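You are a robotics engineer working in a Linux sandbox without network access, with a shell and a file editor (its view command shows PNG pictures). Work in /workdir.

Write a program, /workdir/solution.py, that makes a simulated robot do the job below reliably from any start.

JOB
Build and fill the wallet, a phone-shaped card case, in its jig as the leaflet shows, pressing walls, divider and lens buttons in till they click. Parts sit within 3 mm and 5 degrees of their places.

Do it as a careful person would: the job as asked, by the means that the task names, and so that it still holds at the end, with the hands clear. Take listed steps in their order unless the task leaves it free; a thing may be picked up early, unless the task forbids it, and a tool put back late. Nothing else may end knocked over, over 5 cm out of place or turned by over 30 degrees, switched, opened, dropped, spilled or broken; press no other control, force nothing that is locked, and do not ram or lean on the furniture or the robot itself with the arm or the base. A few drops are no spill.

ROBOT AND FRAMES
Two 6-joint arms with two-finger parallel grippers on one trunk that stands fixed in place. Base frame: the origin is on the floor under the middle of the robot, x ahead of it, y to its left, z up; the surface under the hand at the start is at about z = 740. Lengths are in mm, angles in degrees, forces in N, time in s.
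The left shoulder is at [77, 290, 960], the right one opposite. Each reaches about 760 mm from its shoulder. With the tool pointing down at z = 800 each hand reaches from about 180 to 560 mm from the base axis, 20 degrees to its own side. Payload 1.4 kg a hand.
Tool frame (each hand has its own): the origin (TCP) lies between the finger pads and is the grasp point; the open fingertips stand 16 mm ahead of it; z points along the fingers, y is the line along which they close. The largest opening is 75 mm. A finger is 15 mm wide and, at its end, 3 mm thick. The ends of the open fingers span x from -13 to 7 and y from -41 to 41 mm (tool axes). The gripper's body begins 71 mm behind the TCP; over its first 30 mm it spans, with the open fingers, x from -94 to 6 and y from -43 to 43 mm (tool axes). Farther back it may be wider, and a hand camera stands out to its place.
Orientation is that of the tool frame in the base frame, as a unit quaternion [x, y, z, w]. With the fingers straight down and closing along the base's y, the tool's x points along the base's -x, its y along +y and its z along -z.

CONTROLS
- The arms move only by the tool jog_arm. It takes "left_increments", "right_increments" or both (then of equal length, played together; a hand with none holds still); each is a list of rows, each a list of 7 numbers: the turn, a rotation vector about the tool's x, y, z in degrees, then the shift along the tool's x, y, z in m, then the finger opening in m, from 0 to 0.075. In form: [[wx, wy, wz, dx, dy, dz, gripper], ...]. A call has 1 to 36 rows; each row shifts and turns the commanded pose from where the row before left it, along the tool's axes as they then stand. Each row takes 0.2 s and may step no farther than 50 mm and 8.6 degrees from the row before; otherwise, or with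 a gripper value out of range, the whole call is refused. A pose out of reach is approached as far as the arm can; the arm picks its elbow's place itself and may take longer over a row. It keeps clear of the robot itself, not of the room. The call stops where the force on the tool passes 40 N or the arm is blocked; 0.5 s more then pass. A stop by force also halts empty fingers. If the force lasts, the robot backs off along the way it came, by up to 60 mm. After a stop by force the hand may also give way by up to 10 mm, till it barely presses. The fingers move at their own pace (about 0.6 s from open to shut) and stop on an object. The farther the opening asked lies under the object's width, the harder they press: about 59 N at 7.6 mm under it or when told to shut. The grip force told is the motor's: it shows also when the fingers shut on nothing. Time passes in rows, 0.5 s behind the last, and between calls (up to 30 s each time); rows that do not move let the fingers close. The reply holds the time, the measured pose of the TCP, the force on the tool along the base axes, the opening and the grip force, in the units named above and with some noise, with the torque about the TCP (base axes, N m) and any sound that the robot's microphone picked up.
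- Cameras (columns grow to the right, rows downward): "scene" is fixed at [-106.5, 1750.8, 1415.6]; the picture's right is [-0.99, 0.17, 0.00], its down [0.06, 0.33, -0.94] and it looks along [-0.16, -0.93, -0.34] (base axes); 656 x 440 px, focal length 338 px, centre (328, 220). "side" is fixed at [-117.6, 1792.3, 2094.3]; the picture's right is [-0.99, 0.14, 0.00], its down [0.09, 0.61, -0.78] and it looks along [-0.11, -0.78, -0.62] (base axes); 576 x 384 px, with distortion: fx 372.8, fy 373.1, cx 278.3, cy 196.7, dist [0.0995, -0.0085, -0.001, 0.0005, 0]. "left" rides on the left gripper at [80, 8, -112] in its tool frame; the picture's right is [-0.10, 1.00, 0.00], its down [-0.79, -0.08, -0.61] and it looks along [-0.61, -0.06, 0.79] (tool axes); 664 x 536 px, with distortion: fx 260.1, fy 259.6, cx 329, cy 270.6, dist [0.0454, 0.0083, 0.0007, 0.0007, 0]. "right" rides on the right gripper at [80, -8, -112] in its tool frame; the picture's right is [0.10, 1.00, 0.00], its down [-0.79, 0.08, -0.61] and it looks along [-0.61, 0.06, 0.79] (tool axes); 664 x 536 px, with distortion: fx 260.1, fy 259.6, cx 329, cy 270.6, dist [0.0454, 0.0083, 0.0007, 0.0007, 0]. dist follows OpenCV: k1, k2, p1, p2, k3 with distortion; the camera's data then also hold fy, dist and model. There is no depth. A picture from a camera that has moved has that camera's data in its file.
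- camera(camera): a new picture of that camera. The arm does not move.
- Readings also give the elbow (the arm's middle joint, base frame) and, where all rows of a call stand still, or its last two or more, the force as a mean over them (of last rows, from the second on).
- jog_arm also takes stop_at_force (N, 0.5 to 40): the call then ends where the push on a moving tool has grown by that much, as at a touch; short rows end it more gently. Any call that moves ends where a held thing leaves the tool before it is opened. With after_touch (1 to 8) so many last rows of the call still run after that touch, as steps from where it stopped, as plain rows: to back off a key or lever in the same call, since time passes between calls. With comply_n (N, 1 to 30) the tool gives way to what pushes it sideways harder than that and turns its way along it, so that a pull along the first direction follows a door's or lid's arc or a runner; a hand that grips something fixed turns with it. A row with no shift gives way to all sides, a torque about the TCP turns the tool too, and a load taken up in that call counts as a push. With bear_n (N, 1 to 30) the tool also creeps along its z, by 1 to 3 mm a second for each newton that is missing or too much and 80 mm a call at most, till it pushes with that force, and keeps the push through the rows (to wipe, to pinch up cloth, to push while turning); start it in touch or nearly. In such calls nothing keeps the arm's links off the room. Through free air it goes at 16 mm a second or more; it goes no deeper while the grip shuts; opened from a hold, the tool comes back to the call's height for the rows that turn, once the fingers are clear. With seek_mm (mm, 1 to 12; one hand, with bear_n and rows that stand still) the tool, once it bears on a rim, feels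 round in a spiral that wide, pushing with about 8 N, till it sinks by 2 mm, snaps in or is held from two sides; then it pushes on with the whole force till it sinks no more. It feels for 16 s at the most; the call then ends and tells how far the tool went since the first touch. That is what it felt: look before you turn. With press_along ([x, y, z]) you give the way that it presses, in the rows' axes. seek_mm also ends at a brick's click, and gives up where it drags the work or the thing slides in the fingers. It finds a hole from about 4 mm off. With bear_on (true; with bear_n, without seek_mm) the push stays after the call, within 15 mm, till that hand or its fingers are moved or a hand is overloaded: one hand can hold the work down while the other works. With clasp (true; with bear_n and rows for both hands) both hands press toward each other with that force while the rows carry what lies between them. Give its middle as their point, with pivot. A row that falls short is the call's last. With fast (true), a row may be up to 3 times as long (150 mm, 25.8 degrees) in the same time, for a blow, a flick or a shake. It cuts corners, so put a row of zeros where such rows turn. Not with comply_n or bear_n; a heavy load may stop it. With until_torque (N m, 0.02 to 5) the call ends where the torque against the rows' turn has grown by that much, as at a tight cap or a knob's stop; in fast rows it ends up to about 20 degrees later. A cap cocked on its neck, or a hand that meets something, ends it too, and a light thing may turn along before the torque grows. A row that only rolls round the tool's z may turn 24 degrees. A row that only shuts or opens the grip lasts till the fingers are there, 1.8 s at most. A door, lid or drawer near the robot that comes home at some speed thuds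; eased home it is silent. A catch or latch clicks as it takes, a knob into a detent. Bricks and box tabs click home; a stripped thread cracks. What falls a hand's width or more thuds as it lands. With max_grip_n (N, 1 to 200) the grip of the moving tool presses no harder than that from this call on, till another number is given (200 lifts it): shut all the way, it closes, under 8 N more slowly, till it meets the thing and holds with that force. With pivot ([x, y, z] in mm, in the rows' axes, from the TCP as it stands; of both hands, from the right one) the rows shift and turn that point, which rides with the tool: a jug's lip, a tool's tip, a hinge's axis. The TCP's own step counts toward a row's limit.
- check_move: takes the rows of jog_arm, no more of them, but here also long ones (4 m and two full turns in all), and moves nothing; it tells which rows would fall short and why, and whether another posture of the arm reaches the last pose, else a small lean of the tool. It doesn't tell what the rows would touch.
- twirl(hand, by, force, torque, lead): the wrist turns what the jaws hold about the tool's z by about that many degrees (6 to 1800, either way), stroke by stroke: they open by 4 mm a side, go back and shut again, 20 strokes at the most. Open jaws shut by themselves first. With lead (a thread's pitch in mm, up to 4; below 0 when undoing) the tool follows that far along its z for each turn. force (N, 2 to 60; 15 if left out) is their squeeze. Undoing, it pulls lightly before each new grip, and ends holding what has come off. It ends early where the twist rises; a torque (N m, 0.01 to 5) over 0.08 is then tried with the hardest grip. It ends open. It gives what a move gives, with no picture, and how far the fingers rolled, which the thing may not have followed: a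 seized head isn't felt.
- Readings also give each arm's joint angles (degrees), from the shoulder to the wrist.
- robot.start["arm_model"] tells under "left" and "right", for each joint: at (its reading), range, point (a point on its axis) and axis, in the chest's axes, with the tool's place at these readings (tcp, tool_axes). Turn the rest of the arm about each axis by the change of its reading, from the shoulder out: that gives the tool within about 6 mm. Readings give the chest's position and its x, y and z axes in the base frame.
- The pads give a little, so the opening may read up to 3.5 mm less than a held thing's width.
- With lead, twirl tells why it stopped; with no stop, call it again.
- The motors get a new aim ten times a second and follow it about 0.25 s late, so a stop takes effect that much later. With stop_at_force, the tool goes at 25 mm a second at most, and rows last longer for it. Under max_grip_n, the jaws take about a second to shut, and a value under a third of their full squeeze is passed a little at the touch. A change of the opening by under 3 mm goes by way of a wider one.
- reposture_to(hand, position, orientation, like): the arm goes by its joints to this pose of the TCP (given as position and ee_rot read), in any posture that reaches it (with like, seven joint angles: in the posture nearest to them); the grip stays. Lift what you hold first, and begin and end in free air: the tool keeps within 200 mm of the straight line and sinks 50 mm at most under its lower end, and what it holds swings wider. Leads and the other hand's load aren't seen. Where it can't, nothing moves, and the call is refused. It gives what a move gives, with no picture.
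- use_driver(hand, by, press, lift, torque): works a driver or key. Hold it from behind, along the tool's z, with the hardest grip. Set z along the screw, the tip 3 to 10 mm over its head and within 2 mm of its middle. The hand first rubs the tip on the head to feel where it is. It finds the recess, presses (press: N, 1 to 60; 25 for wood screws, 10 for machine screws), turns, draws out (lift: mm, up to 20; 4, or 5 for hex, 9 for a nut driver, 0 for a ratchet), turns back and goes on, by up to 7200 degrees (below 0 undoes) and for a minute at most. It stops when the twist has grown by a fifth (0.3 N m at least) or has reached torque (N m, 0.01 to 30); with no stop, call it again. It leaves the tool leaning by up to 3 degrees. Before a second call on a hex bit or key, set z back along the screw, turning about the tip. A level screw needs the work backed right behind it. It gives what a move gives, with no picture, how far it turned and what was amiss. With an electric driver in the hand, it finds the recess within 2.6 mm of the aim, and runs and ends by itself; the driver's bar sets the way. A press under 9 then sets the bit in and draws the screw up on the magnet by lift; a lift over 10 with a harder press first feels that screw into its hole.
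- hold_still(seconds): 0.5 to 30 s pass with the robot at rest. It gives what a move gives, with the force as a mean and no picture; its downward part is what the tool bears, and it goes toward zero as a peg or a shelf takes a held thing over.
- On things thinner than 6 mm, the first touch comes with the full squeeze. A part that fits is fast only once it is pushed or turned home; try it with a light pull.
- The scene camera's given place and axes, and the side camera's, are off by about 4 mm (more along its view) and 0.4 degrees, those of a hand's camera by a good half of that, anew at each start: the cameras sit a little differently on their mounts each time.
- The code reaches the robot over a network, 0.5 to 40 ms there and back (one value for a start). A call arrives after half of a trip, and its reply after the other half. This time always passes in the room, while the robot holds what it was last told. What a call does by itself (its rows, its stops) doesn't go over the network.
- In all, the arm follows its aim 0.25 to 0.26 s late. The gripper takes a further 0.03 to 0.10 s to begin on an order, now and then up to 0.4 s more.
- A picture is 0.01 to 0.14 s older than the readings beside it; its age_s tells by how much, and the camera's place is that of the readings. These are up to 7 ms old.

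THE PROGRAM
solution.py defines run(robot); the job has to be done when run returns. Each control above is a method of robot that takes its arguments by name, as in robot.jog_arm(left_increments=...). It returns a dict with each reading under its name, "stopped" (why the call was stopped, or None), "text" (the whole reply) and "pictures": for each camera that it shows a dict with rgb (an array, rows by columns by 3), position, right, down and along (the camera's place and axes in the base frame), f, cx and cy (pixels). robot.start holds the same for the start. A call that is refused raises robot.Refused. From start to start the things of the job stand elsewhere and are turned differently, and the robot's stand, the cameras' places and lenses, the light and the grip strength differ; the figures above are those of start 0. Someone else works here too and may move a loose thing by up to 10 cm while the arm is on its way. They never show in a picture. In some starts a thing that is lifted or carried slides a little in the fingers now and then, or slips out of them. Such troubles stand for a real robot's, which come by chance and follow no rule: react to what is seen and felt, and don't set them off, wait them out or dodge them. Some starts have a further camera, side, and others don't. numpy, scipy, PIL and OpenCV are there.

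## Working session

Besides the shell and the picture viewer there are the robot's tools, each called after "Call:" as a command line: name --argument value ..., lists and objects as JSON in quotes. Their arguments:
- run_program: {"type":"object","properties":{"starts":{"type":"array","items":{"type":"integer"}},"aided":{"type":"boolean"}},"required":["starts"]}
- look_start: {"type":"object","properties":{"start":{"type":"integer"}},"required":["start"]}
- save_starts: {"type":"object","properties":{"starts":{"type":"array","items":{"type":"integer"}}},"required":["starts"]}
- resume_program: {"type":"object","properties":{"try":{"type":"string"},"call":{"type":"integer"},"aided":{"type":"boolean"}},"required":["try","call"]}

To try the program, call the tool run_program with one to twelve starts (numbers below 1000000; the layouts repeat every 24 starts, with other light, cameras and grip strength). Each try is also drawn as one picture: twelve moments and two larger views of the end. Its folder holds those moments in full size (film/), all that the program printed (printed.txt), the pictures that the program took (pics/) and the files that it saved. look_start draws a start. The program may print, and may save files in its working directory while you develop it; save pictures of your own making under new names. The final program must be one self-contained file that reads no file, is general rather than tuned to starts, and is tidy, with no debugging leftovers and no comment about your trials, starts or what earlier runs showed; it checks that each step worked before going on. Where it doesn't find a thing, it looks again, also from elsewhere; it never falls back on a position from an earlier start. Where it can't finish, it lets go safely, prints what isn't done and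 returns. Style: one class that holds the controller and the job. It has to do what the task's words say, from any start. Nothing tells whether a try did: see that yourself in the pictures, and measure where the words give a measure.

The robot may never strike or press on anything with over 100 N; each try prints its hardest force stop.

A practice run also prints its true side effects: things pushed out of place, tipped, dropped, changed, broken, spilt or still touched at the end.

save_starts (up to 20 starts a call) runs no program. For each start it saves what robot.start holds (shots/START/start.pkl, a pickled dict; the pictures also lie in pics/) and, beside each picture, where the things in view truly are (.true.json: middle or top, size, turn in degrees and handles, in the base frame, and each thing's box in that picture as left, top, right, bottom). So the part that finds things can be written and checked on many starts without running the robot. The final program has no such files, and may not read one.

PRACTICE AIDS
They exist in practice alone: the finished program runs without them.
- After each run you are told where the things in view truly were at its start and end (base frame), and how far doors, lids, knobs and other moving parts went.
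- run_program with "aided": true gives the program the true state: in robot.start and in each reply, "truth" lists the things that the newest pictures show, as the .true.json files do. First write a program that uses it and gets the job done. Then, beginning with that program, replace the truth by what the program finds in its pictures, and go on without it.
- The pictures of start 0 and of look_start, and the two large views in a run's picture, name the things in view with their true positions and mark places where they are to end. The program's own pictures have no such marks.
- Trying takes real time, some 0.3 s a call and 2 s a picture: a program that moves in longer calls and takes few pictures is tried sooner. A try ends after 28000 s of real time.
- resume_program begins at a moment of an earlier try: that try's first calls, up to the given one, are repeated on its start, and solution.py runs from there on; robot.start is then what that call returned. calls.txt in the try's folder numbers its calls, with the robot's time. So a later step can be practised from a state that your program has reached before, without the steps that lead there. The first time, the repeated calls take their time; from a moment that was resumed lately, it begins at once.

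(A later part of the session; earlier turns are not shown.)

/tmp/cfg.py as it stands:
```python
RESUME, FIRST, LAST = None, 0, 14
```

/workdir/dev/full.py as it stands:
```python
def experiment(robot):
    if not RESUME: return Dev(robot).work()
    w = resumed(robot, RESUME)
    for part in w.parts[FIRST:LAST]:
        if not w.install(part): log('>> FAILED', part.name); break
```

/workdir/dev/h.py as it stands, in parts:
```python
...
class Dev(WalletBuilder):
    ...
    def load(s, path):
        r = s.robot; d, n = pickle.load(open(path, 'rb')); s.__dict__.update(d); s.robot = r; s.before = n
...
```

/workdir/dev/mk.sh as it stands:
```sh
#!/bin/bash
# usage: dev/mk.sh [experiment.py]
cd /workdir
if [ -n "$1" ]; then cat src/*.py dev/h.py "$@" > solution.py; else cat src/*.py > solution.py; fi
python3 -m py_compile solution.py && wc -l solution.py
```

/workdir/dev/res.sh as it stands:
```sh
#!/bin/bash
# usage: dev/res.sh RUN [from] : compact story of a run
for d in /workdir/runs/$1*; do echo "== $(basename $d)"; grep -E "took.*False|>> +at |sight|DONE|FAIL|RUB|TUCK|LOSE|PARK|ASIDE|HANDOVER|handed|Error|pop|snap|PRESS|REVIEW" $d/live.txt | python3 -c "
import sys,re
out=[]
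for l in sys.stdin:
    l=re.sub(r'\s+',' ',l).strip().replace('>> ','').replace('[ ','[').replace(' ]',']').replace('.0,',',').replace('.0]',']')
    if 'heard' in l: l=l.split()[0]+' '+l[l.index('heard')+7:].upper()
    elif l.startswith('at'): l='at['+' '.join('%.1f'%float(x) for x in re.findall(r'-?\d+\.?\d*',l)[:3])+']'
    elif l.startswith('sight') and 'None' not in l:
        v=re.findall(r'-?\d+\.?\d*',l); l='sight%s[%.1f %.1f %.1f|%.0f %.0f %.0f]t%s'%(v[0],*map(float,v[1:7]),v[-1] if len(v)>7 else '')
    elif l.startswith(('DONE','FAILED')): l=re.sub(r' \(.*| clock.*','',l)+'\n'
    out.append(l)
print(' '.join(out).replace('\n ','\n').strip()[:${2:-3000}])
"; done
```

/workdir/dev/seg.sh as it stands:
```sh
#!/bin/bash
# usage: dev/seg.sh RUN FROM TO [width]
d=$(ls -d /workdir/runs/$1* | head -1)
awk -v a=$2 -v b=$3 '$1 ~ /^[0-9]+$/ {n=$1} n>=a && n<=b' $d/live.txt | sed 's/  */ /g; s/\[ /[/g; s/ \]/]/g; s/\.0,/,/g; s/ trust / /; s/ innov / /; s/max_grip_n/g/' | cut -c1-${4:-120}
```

View /tmp/a.png

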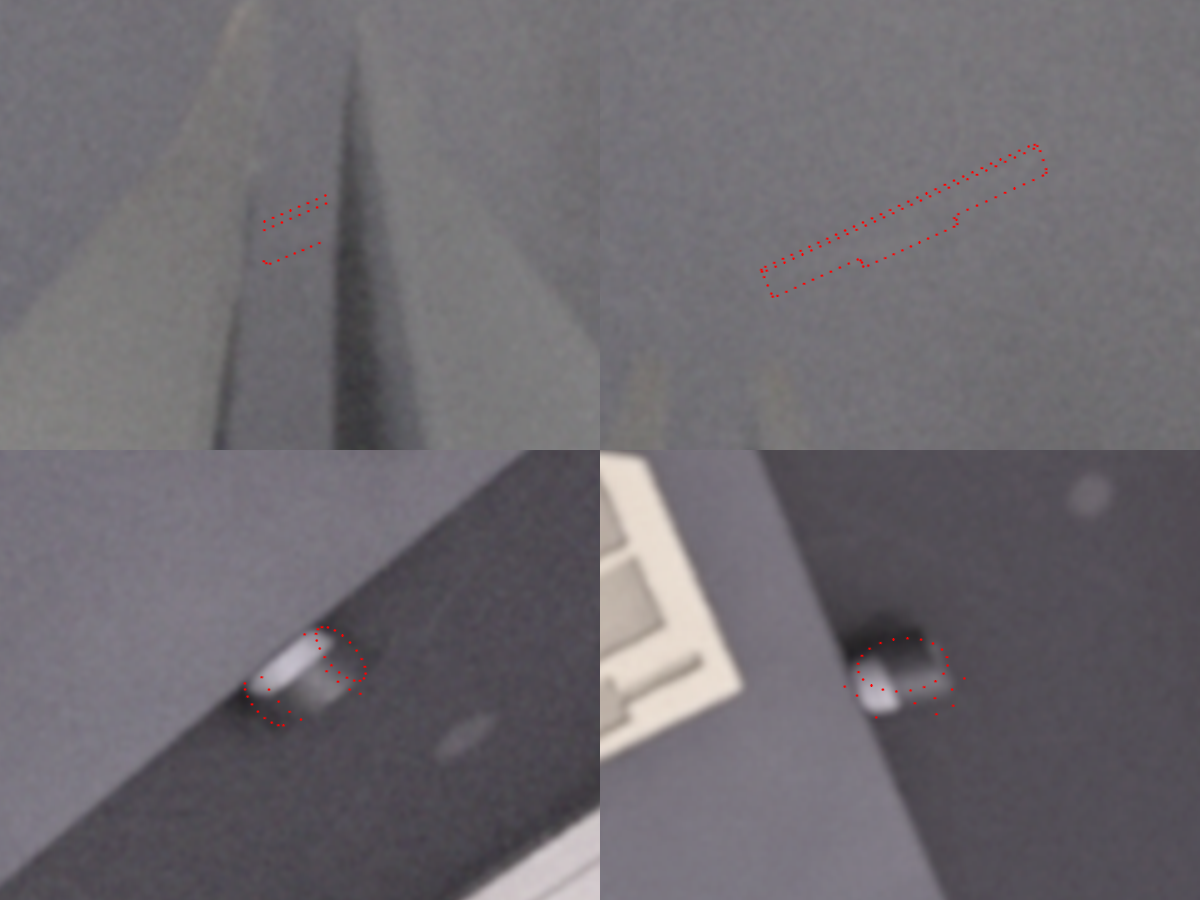

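```bash
cd /workdir; dev/mk.sh dev/full.py /tmp/cfg.py
```

```text
2162 solution.py
```

Call:
run_program --starts '[2,11]' --aided true

```text
start 2: the program ran to its end; ended at 1097 s after 612 calls; force stops 0; side effects: none; picture: runs/036_start2/film.png
truly, at the start (base frame, mm): sim pocket insert middle [609.0, -95.0, 759.0], turned 0.0 degrees; red sim card middle [437.0, -40.0, 756.0], turned -90.0 degrees; green sim card middle [437.0, -95.0, 756.0], turned -90.0 degrees; orange eject pin middle [437.0, -153.0, 757.0], turned -90.0 degrees; yellow travel card middle [433.0, -345.0, 756.0], turned -90.0 degrees; purple travel card middle [513.0, -345.0, 756.0], turned -90.0 degrees; blue wallet cover middle [605.0, -298.0, 761.0], turned -90.0 degrees; long wall strip middle [435.0, 91.0, 758.0], turned 76.0 degrees; long wall strip middle [494.0, 242.0, 750.0], turned 51.0 degrees; white end wall middle [579.0, 146.0, 755.0], turned -179.0 degrees; grey end wall middle [353.0, -80.0, 744.0], turned 45.0 degrees; divider strip middle [659.0, -165.0, 749.0], turned -180.0 degrees; black lens button middle [481.0, -147.0, 755.0], turned -99.0 degrees; black lens button middle [607.0, 33.0, 754.0], turned 171.0 degrees; slotted wallet back middle [525.0, -95.0, 751.0], turned -90.0 degrees; wallet parts board middle [525.0, -95.0, 748.0], turned -90.0 degrees
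truly, at the end (base frame, mm): sim pocket insert middle [524.0, -149.0, 754.0], turned -90.0 degrees; red sim card middle [541.0, -148.0, 756.0], turned -90.0 degrees; green sim card middle [521.0, -148.0, 756.0], turned -89.0 degrees; orange eject pin middle [508.0, -147.0, 760.0], turned -90.0 degrees; yellow travel card middle [433.0, -345.0, 756.0], turned -90.0 degrees; purple travel card middle [513.0, -345.0, 756.0], turned -90.0 degrees; blue wallet cover middle [605.0, -298.0, 761.0], turned -90.0 degrees; long wall strip middle [435.0, 91.0, 758.0], turned 76.0 degrees; long wall strip middle [489.0, 245.0, 748.0], turned 50.0 degrees; white end wall middle [579.0, 146.0, 755.0], turned -179.0 degrees; grey end wall middle [353.0, -80.0, 744.0], turned 45.0 degrees; divider strip middle [659.0, -166.0, 749.0], turned -180.0 degrees; black lens button middle [607.0, 33.0, 754.0], turned 171.0 degrees; wallet parts board middle [525.0, -95.0, 748.0], turned -90.0 degrees; slotted wallet back middle [524.0, -95.0, 751.0], turned -90.0 degrees; wallet leaflet middle [813.0, -84.0, 873.0], turned -96.0 degrees
options))
              ~~~~~~~~~~~~~~~~~~^^^^^^^^^^^^^^^^^^^^^^^^^^^^^^^^^^^^^^^^^^^^^^^^^^^^^^^^^^^^^^^^^^^^^^^^^^^^^^^^^^^^
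  File "solution.py", line 2044, in call
    if len(s.calls) > s.limit: raise RuntimeError('CAP')
                               ^^^^^^^^^^^^^^^^^^^^^^^^^
RuntimeError: CAP

calls 612 real 777 s in calls 640 s

start 11: the program ran to its end; ended at 1564 s after 816 calls; force stops 0; side effects: none; picture: runs/036_start11/film.png
truly, at the start (base frame, mm): sim pocket insert middle [559.0, 55.0, 759.0], turned 0.0 degrees; red sim card middle [387.0, 110.0, 756.0], turned -90.0 degrees; green sim card middle [387.0, 55.0, 756.0], turned -90.0 degrees; orange eject pin middle [387.0, -3.0, 757.0], turned -90.0 degrees; yellow travel card middle [383.0, -195.0, 756.0], turned -90.0 degrees; purple travel card middle [463.0, -195.0, 756.0], turned -90.0 degrees; blue wallet cover middle [555.0, -148.0, 761.0], turned -90.0 degrees; long wall strip middle [580.0, 299.0, 751.0], turned 98.0 degrees; long wall strip middle [422.0, -37.0, 751.0], turned 92.0 degrees; white end wall middle [342.0, 356.0, 748.0], turned -146.0 degrees; grey end wall middle [447.0, 377.0, 750.0], turned -154.0 degrees; divider strip middle [298.0, 145.0, 744.0], turned -140.0 degrees; black lens button middle [560.0, 136.0, 754.0], turned -169.0 degrees; black lens button middle [607.0, 2.0, 748.0], turned -162.0 degrees; slotted wallet back middle [475.0, 55.0, 751.0], turned -90.0 degrees; wallet parts board middle [475.0, 55.0, 748.0], turned -90.0 degrees
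truly, at the end (base frame, mm): sim pocket insert middle [475.0, 1.0, 754.0], turned -90.0 degrees; yellow travel card middle [475.0, 73.0, 754.0], turned -91.0 degrees; purple travel card middle [474.0, 72.0, 755.0], turned -91.0 degrees; blue wallet cover middle [475.0, 55.0, 765.0], turned -90.0 degrees; long wall strip middle [509.0, 55.0, 756.0], turned 90.0 degrees; long wall strip middle [441.0, 55.0, 756.0], turned -90.0 degrees; white end wall middle [475.0, -12.0, 756.0], turned -90.0 degrees; grey end wall middle [475.0, 123.0, 756.0], turned -90.0 degrees; black lens button middle [607.0, 2.0, 747.0], turned -165.0 degrees; slotted wallet back middle [475.0, 55.0, 751.0], turned -90.0 degrees; wallet parts board middle [475.0, 55.0, 748.0], turned -90.0 degrees; wallet leaflet middle [767.0, 155.0, 873.0], turned -88.0 degrees; projector base middle [645.0, 55.0, 436.0], turned -90.0 degrees; grooved corner post middle [585.0, 299.0, 427.0], turned -90.0 degrees
options))
              ~~~~~~~~~~~~~~~~~~^^^^^^^^^^^^^^^^^^^^^^^^^^^^^^^^^^^^^^^^^^^^^^^^^^^^^^^^^^^^^^^^^^^^^^^^^^^^^^^^^^^^
  File "solution.py", line 2044, in call
    if len(s.calls) > s.limit: raise RuntimeError('CAP')
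                               ^^^^^^^^^^^^^^^^^^^^^^^^^
RuntimeError: CAP

calls 816 real 1063 s in calls 906 s
```

```bash
cd /workdir; sed -i 's/|Error|pop/|^[A-Za-z]*Error|pop/' dev/res.sh; dev/res.sh 036 2200
```

```text
== 036_start11
at[0.1 -1.5 -0.2] at[-0.4 -0.6 -2.4] sight76[0.1 0.4 0.1|-0 -0 0]t0 DONE 76 insert
sight119[0.3 -0.6 0.1|1 -0 -0]t0 DONE 119 red sim
sight170[0.8 -0.6 0.8|0 -2 1]t3 TUCK 170 0 sight192[-0.3 -0.7 0.5|-0 -1 -0]t0 DONE 192 green sim
sight232[3.8 0.1 0.7|-1 -8 -0]t8 TUCK 232 0 sight249[0.3 0.4 -0.3|-0 -0 2]t0 DONE 249 eject pin
278 SNAP DONE 281 divider
HANDOVER 298 handed 318 right at[1.3 0.2 0.2] 338 SNAP DONE 341 far long wall
HANDOVER 355 handed 373 left at[-0.6 -1.0 -0.4] 395 SNAP DONE 398 near long wall
430 SNAP DONE 433 grey end wall
463 SNAP DONE 466 white end wall
sight500[-0.3 -0.1 -0.1|-0 0 -0]t0 DONE 500 yellow card
sight530[0.8 -0.9 0.2|-0 0 -0]t0 DONE 530 purple card
REVIEW 530 sight538[0.7 -0.3 0.2|0 1 1]t0 sight547[0.3 -0.4 0.1|-2 -1 -2]t0 sight555[0.4 -0.5 0.0|-3 -2 0]t0 at[-0.2 0.5 1.4] sight590[-0.4 2.5 0.9|2 -0 0]t2 RUB 590 cover [0.38 -2.5] 597 POP PRESS 599 white end wall 606 SNAP 607 POP PRESS 608 grey end wall PRESS 616 near long wall PRESS 623 far long wall PRESS 631 white end wall 637 SNAP sight644[-0.6 2.7 0.6|2 -0 0]t2 RUB 644 cover [0.58 -2.68] 651 POP PRESS 653 white end wall 659 SNAP sight666[-0.2 2.8 0.7|2 -0 0]t2 RUB 666 cover [0.24 -2.75] sight680[-0.4 2.1 0.8|2 0 0]t2 RUB 680 cover [0.42 -2.13] 687 POP PRESS 689 white end wall 695 SNAP 696 POP PRESS 697 grey end wall PRESS 706 near long wall PRESS 713 far long wall PRESS 720 white end wall 730 SNAP sight737[-1.4 2.1 0.3|2 0 1]t2 RUB 737 cover [1.37 -2.15] sight750[-0.5 1.9 0.8|2 0 1]t2 780 POP at[0.5 -0.6 -1.3] PRESS 784 white end wall PRESS 791 grey end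 wall PRESS 800 near long wall 805 SNAP sight812[0.8 -1.5 0.2|-1 -2 1]t0 RUB 812 cover [-0.83 1.47] def rub(s, part, *a): log('RUB', s.n(), part.name, *a); super().rub(part, *a) n = s.n(); r = super().land(arm, hold, goal, *a); s.landed = goal if arm.held else None; log('land', n, s.n(), 'Fz', s.reply[arm.name + '_force'][2], 'clicks', s.clicks, s.pops, offset(inv(goal) @ s.tool(arm) @ hold, np.eye(4))[:3]) RuntimeError: CAP
== 036_start2
PARK 37 near lens at[-0.2 -0.6 -0.3] at[-0.8 0.4 -0.4] at[-0.6 0.7 -0.3] at[-0.3 -0.4 -0.4] at[0.4 0.0 0.1] at[0.5 -0.3 -1.0] at[-0.4 -0.9 -1.0] at[0.2 0.3 0.1] at[-0.8 0.1 -0.1] at[-0.3 -0.2 1.3] at[-0.7 1.3 0.5] at[-0.8 1.7 2.4] ASIDE 196 at[0.5 -0.6 -0.3] at[0.3 -0.1 -1.4] sight252[0.4 0.2 0.1|0 -1 -0]t0 DONE 252 insert
sight303[0.3 0.6 0.1|-0 -1 1]t0 DONE 303 red sim
sight334[0.7 -0.2 0.5|4 -1 -1]t0 TUCK 334 1 sight351[0.5 0.7 0.2|2 -0 0]t0 DONE 351 green sim
sight380[-4.1 0.1 0.9|-1 5 -0]t6 TUCK 380 0 sight398[-3.5 0.3 0.8|-2 5 -1]t5 TUCK 398 0 sight431[-0.9 0.3 0.6|-2 3 1]t5 TUCK 431 1 sight446[-0.8 0.7 0.6|3 3 1]t5 TUCK 446 1 sight460[-0.1 -1.4 0.7|-7 -1 1]t9 TUCK 460 1 sight492[-0.8 1.0 0.1|6 3 -0]t0 took 506 False gap 6.5 PARK 510 eject pin LOSE 514 eject pin LOSE 542 eject pin took 542 False gap 23.6 LOSE 568 eject pin RuntimeError: CAP
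```

```bash
cd /workdir; cat > dev/tr.py <<'EOF'
# usage: tr.py RUN name a-b : truth of a thing in the board frame, when it changes
import sys,pickle,glob,numpy as np
s,C=pickle.load(open(glob.glob(f'/workdir/runs/{sys.argv[1]}*')[0]+'/calls.pkl','rb')); a,b=map(int,sys.argv[3].split('-'))
B=[t for t in s['truth'] if 'parts board' in t['name']][0]['centre']; last=None; out=[]
for i,c in enumerate(C,1):
    if a<=i<=b:
        v=[(B[1]-t['centre'][1],t['centre'][0]-B[0],t['centre'][2],t['yaw'],t['tilt']) for t in c[2].get('truth') or [] if sys.argv[2] in t['name']]
        if v and v!=last: out.append('%d%s:'%(i,'*' if c[0]=='camera' else '')+' '.join('(%d %d %d y%d t%d)'%x for x in v))
        last=v or last
print('; '.join(out))
EOF
python3 dev/tr.py 036_start11 cover 556-590; dev/seg.sh 036_start11 560 586 110 | grep -v "jog . 5 "; python3 dev/tr.py 036_start11 eject 193-232; python3 dev/tr.py 036_start2 eject 352-380
```

```text
556:(203 80 761 y-90 t0); 568:(204 80 761 y-90 t0); 570:(204 80 781 y-90 t0); 572:(-2 -1 783 y-89 t0); 576:(-2 -1 782 y-89 t0); 578:(-3 2 775 y-89 t1); 579:(-1 4 772 y-90 t1); 581:(0 2 767 y-90 t1); 583:(0 2 768 y-90 t1); 584:(0 2 766 y-90 t2)
567 look r 0.69 [0.47 0.58 0.09 0.01 0.03 -0.06]
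 converge True 8 0.32
568 jog r 1 {'g': 6} tip [260.32 81.34 767.46] F [-0.6 0.1 0.] gap 25.4 6.5 
569 jog r 1 {'g': 50} tip [260.11 81.34 767.33] F [-2.3 -0.6 0.1] gap 24.8 43.0 
570 jog r 6 tip [260.29 81.43 787.75] F [2.7 0.4 -1.5] gap 24.8 42.9 
571 look r 0.93 [0.12 -0.43 -0.49 -0.1 -0.01 -0.05]
 refit cover 1 share 0.62 n 194 moved [-0.09 0.3 0.03 0.52 -0.07 -0.12]
>> measure 571 True changed [-0.15 0.1 -0.06 0.1 -0.52 0.1]
>> took 571 True gap 24.8 [-0.15 0.1 0.32 0.1 -0.14 0.1]
572 jog r 13 tip [54.69 -1.22 790.79] F [1.3 -0.2 0.2] gap 24.8 43.0 
573 jog l 14 tip [-43.47 -7.14 836.32] F [-2.8 -0.1 0.6] gap 10.2 0.0 
574 look l 0.55 [-0.84 1.24 1.99 0.01 -0.26 0.24]
575 look r 0.65 [-0.57 -0.42 -0.48 0.13 -0.29 -0.01]
 refit cover 1 share 0.54 n 181 moved [0.01 0.05 -0.04 0.03 0.02 0.01]
 refit cover 2 share 0.57 n 377 moved [-0.03 2.02 -1.01 -0.66 0.58 0.22]
576 jog l 14 tip [-286.18 -224.81 948.07] F [2. -0.6 0.2] gap 10.2 0.1 
>> measure 576 True True False changed [-0.04 -0.01 0.07 -0.02 -0.03 -0.01]
577 look r 0.67 [-0.15 -0. 0.22 0.01 -0. -0.01]
 refit back 1 share 0.54 n 206 moved [0.21 -0.22 0. 0. 0. 0.1]
>> follow 577 back [0.53 -0.05 -0.]
580 look r 0.72 [0.44 0.06 0.15 0.04 -0.04 -0.02]
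 converge True 3 0.99
>> land 577 581 Fz 2.2 clicks 5 0 [0.36 0.3 0.15]
582 look r 0.79 [-0.5 0.2 1.14 0.14 0.08 0.04]
>> at [-0.16 0.48 1.37 0.42 0.14 0.1]
 refit back 1 share 0.68 n 171 moved [0.01 -0.08 0. 0. 0. 0.]
>> follow 582 back [0.54 -0.14 0.]
583 jog r 2 tip [55.4 1.83 776.31] F [2.8 3. -0.1] gap 24.8 42.6 
584 jog r 1 tip [56.14 1.34 776.04] F [-1.2 -0.9 0.6] gap 34.8 0.1 
585 jog r 7 tip [56.87 0.76 799.56] F [0.8 1.3 -1.9] gap 34.8 0.0 
586 jog r 16 tip [393.3 -213.58 951.02] F [1.6 0.4 0.9] gap 34.8 0.0 
193:(58 -88 757 y-90 t0); 199:(58 -87 757 y-90 t0); 201:(57 -87 775 y-90 t0); 203:(53 -16 777 y-90 t0); 204:(53 -17 776 y-90 t0); 207:(54 -17 776 y-90 t0); 209:(58 -20 763 y-90 t2); 210:(59 -19 763 y-90 t2); 211:(59 -18 765 y-90 t1); 213:(59 -17 765 y-90 t1); 214:(58 -17 764 y-90 t1); 215:(58 -18 764 y-90 t2); 216:(59 -19 763 y-90 t1); 217:(59 -21 763 y-90 t2); 218:(58 -19 765 y-90 t2); 220:(58 -20 765 y-90 t2); 221:(58 -18 764 y-90 t1); 223:(58 -18 759 y-90 t8)
352:(58 -88 757 y-90 t0); 359:(58 -86 757 y-90 t1); 361:(58 -87 779 y-90 t0); 363:(51 -19 777 y-90 t1); 364:(52 -20 776 y-90 t2); 369:(50 -19 770 y-91 t2); 370:(48 -19 771 y-90 t3); 371:(49 -19 770 y-90 t3); 373:(49 -19 757 y-90 t6)
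```

```bash
cd /workdir; dev/seg.sh 036_start2 353 374 110 | grep -v "jog . 5 "; echo; dev/seg.sh 036_start11 200 226 110 | grep "took\|measure\|hover\|gap 1[0-9]\|refit eject"
```

```text
353 look r 0.67 [0.91 -0.66 -0.41 0.18 -0.35 0.09]
 refit eject pin 1 share 0.88 n 40 moved [1.25 -0.18 0. 0. 0.01 0.64]
354 jog r 4 tip [49.77 -89.04 764.1] F [0.2 0.5 1.2] gap 23.0 0.1 
355 look r 0.67 [-0.28 -0.1 -0.07 0.04 -0.06 0.06]
358 look r 0.65 [-0.16 0.49 -0.03 0.07 -0.03 -0.17]
 converge True 3 0.74
359 jog r 1 {'g': 6} tip [52.24 -86.6 760.11] F [-0.2 -0.2 0.] gap 8.9 25.6 
360 jog r 1 {'g': 18} tip [52.24 -86.6 760.11] F [-0.4 -0.8 -0.8] gap 8.9 25.3 
361 jog r 6 tip [52.32 -87.34 781.62] F [0.7 0.4 -1.3] gap 8.9 26.3 
362 look r 0.66 [-0.04 -0.08 -0.52 0.06 -0.03 0.02]
 refit eject pin 1 share 0.52 n 15 moved [0.18 0.13 -0.03 -0.01 0.01 0.15]
>> measure 362 True changed [0.18 -0.12 0. -0.03 -0.01 -0.14]
>> took 362 True gap 8.9 [0.42 -0.12 0.06 -0.03 0.26 -0.14]
363 jog r 11 tip [45.68 -19.66 779.28] F [-0.2 0. 0.4] gap 8.9 26.1 
364 jog l 19 tip [98.95 -164.39 834.44] F [-0.3 2.4 0.] gap 10.3 0.1 
365 look l 0.73 [0.83 1.37 -1.92 0.26 0.11 -0.11]
366 look r 0.70 [0.23 -0.45 1.46 0.05 -0.06 0.11]
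 refit eject pin 1 share 0.28 n 8 moved [0.41 0.36 -0.06 -0.04 -0. 0.24]
 refit eject pin 2 share 0.25 n 7 moved [-0.05 0. -0.36 0.02 -1.35 0.01]
367 jog l 19 tip [-437.63 -285.73 951.14] F [1.4 0.2 0.3] gap 10.3 0.1 
>> measure 367 True True False changed [5.25 0.1 9.89 -0.63 -2.56 0.15]
368 look r 0.68 [-0.02 0.02 -0.05 0.02 -0.02 0.03]
 refit insert 1 share 0.79 n 297 moved [-0.1 -0.05 -0. -0. -0. 0.22]
>> follow 368 insert [0.62 -0.45 0.26]
372 look r 0.69 [0.72 -0.03 -0.26 -0.02 -0.08 -0.01]
 refit insert 1 share 0.78 n 304 moved [-0.03 -0.05 -0. -0. -0. 0.03]
>> follow 372 insert [0.6 -0.5 0.29]
 converge True 4 0.73
>> hover 368 372 True [0.31 0.12 3.53 0.17 -0.13 0.13]
373 jog r 1 tip [42.96 -20.11 773.6] F [0.7 0.5 -0.2] gap 16.0 0.0 
374 jog r 7 tip [42.94 -19.91 797.52] F [1.4 0.7 -0.3] gap 16.0 0.1 

 refit eject pin 1 share 0.33 n 10 moved [0.09 0.1 -0.03 -0.02 0. 0.06]
>> measure 202 True changed [0. 0. 0. 0. 0. 0.]
>> took 202 True gap 8.8 [-1.5 0. 0.08 0. 0.17 0.]
204 jog l 16 tip [42.83 -160.74 856.23] F [0. 0.5 1.4] gap 10.4 0.1 
 refit eject pin 1 share 0.32 n 9 moved [0.03 0.03 -0.01 0.01 -0.02 0.03]
 refit eject pin 2 share 0.37 n 11 moved [-0.07 0.06 -0.23 0.01 -1.03 0.06]
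207 jog l 16 tip [-282.54 -230.28 951.69] F [0.4 -0.4 -0.6] gap 10.4 0.0 
>> measure 207 True True False changed [-3.37 0.2 5.8 0.11 1.5 0.16]
>> hover 208 222 True [0.24 -0.04 3.74 -0.05 -0.07 -0.05]
223 jog r 1 tip [52.62 -18.65 768.32] F [-0.2 -0.2 -0.9] gap 16.0 0.1 
224 jog r 7 tip [53.94 -18.76 790.81] F [0. 0.7 -0.7] gap 16.0 0.1 
225 jog r 24 tip [82.15 1.99 789.65] F [0.4 0.2 1.4] gap 10.0 0.0 
```

```bash
cd /workdir; wc -l src/*.py; cat dev/mk.sh; cat /tmp/cfg.py
```

```text
   187 src/a_geom.py
   110 src/b_parts.py
   194 src/c_vision.py
   159 src/c_wsearch.py
   136 src/d_arm.py
   137 src/d_grasp.py
   372 src/e_ctrl.py
   108 src/f_find.py
   167 src/f_plan.py
   459 src/g_job.py
  2029 total
#!/bin/bash
# usage: dev/mk.sh [experiment.py]
cd /workdir
if [ -n "$1" ]; then cat src/*.py dev/h.py "$@" > solution.py; else cat src/*.py > solution.py; fi
python3 -m py_compile solution.py && wc -l solution.py
RESUME, FIRST, LAST = None, 0, 14
```

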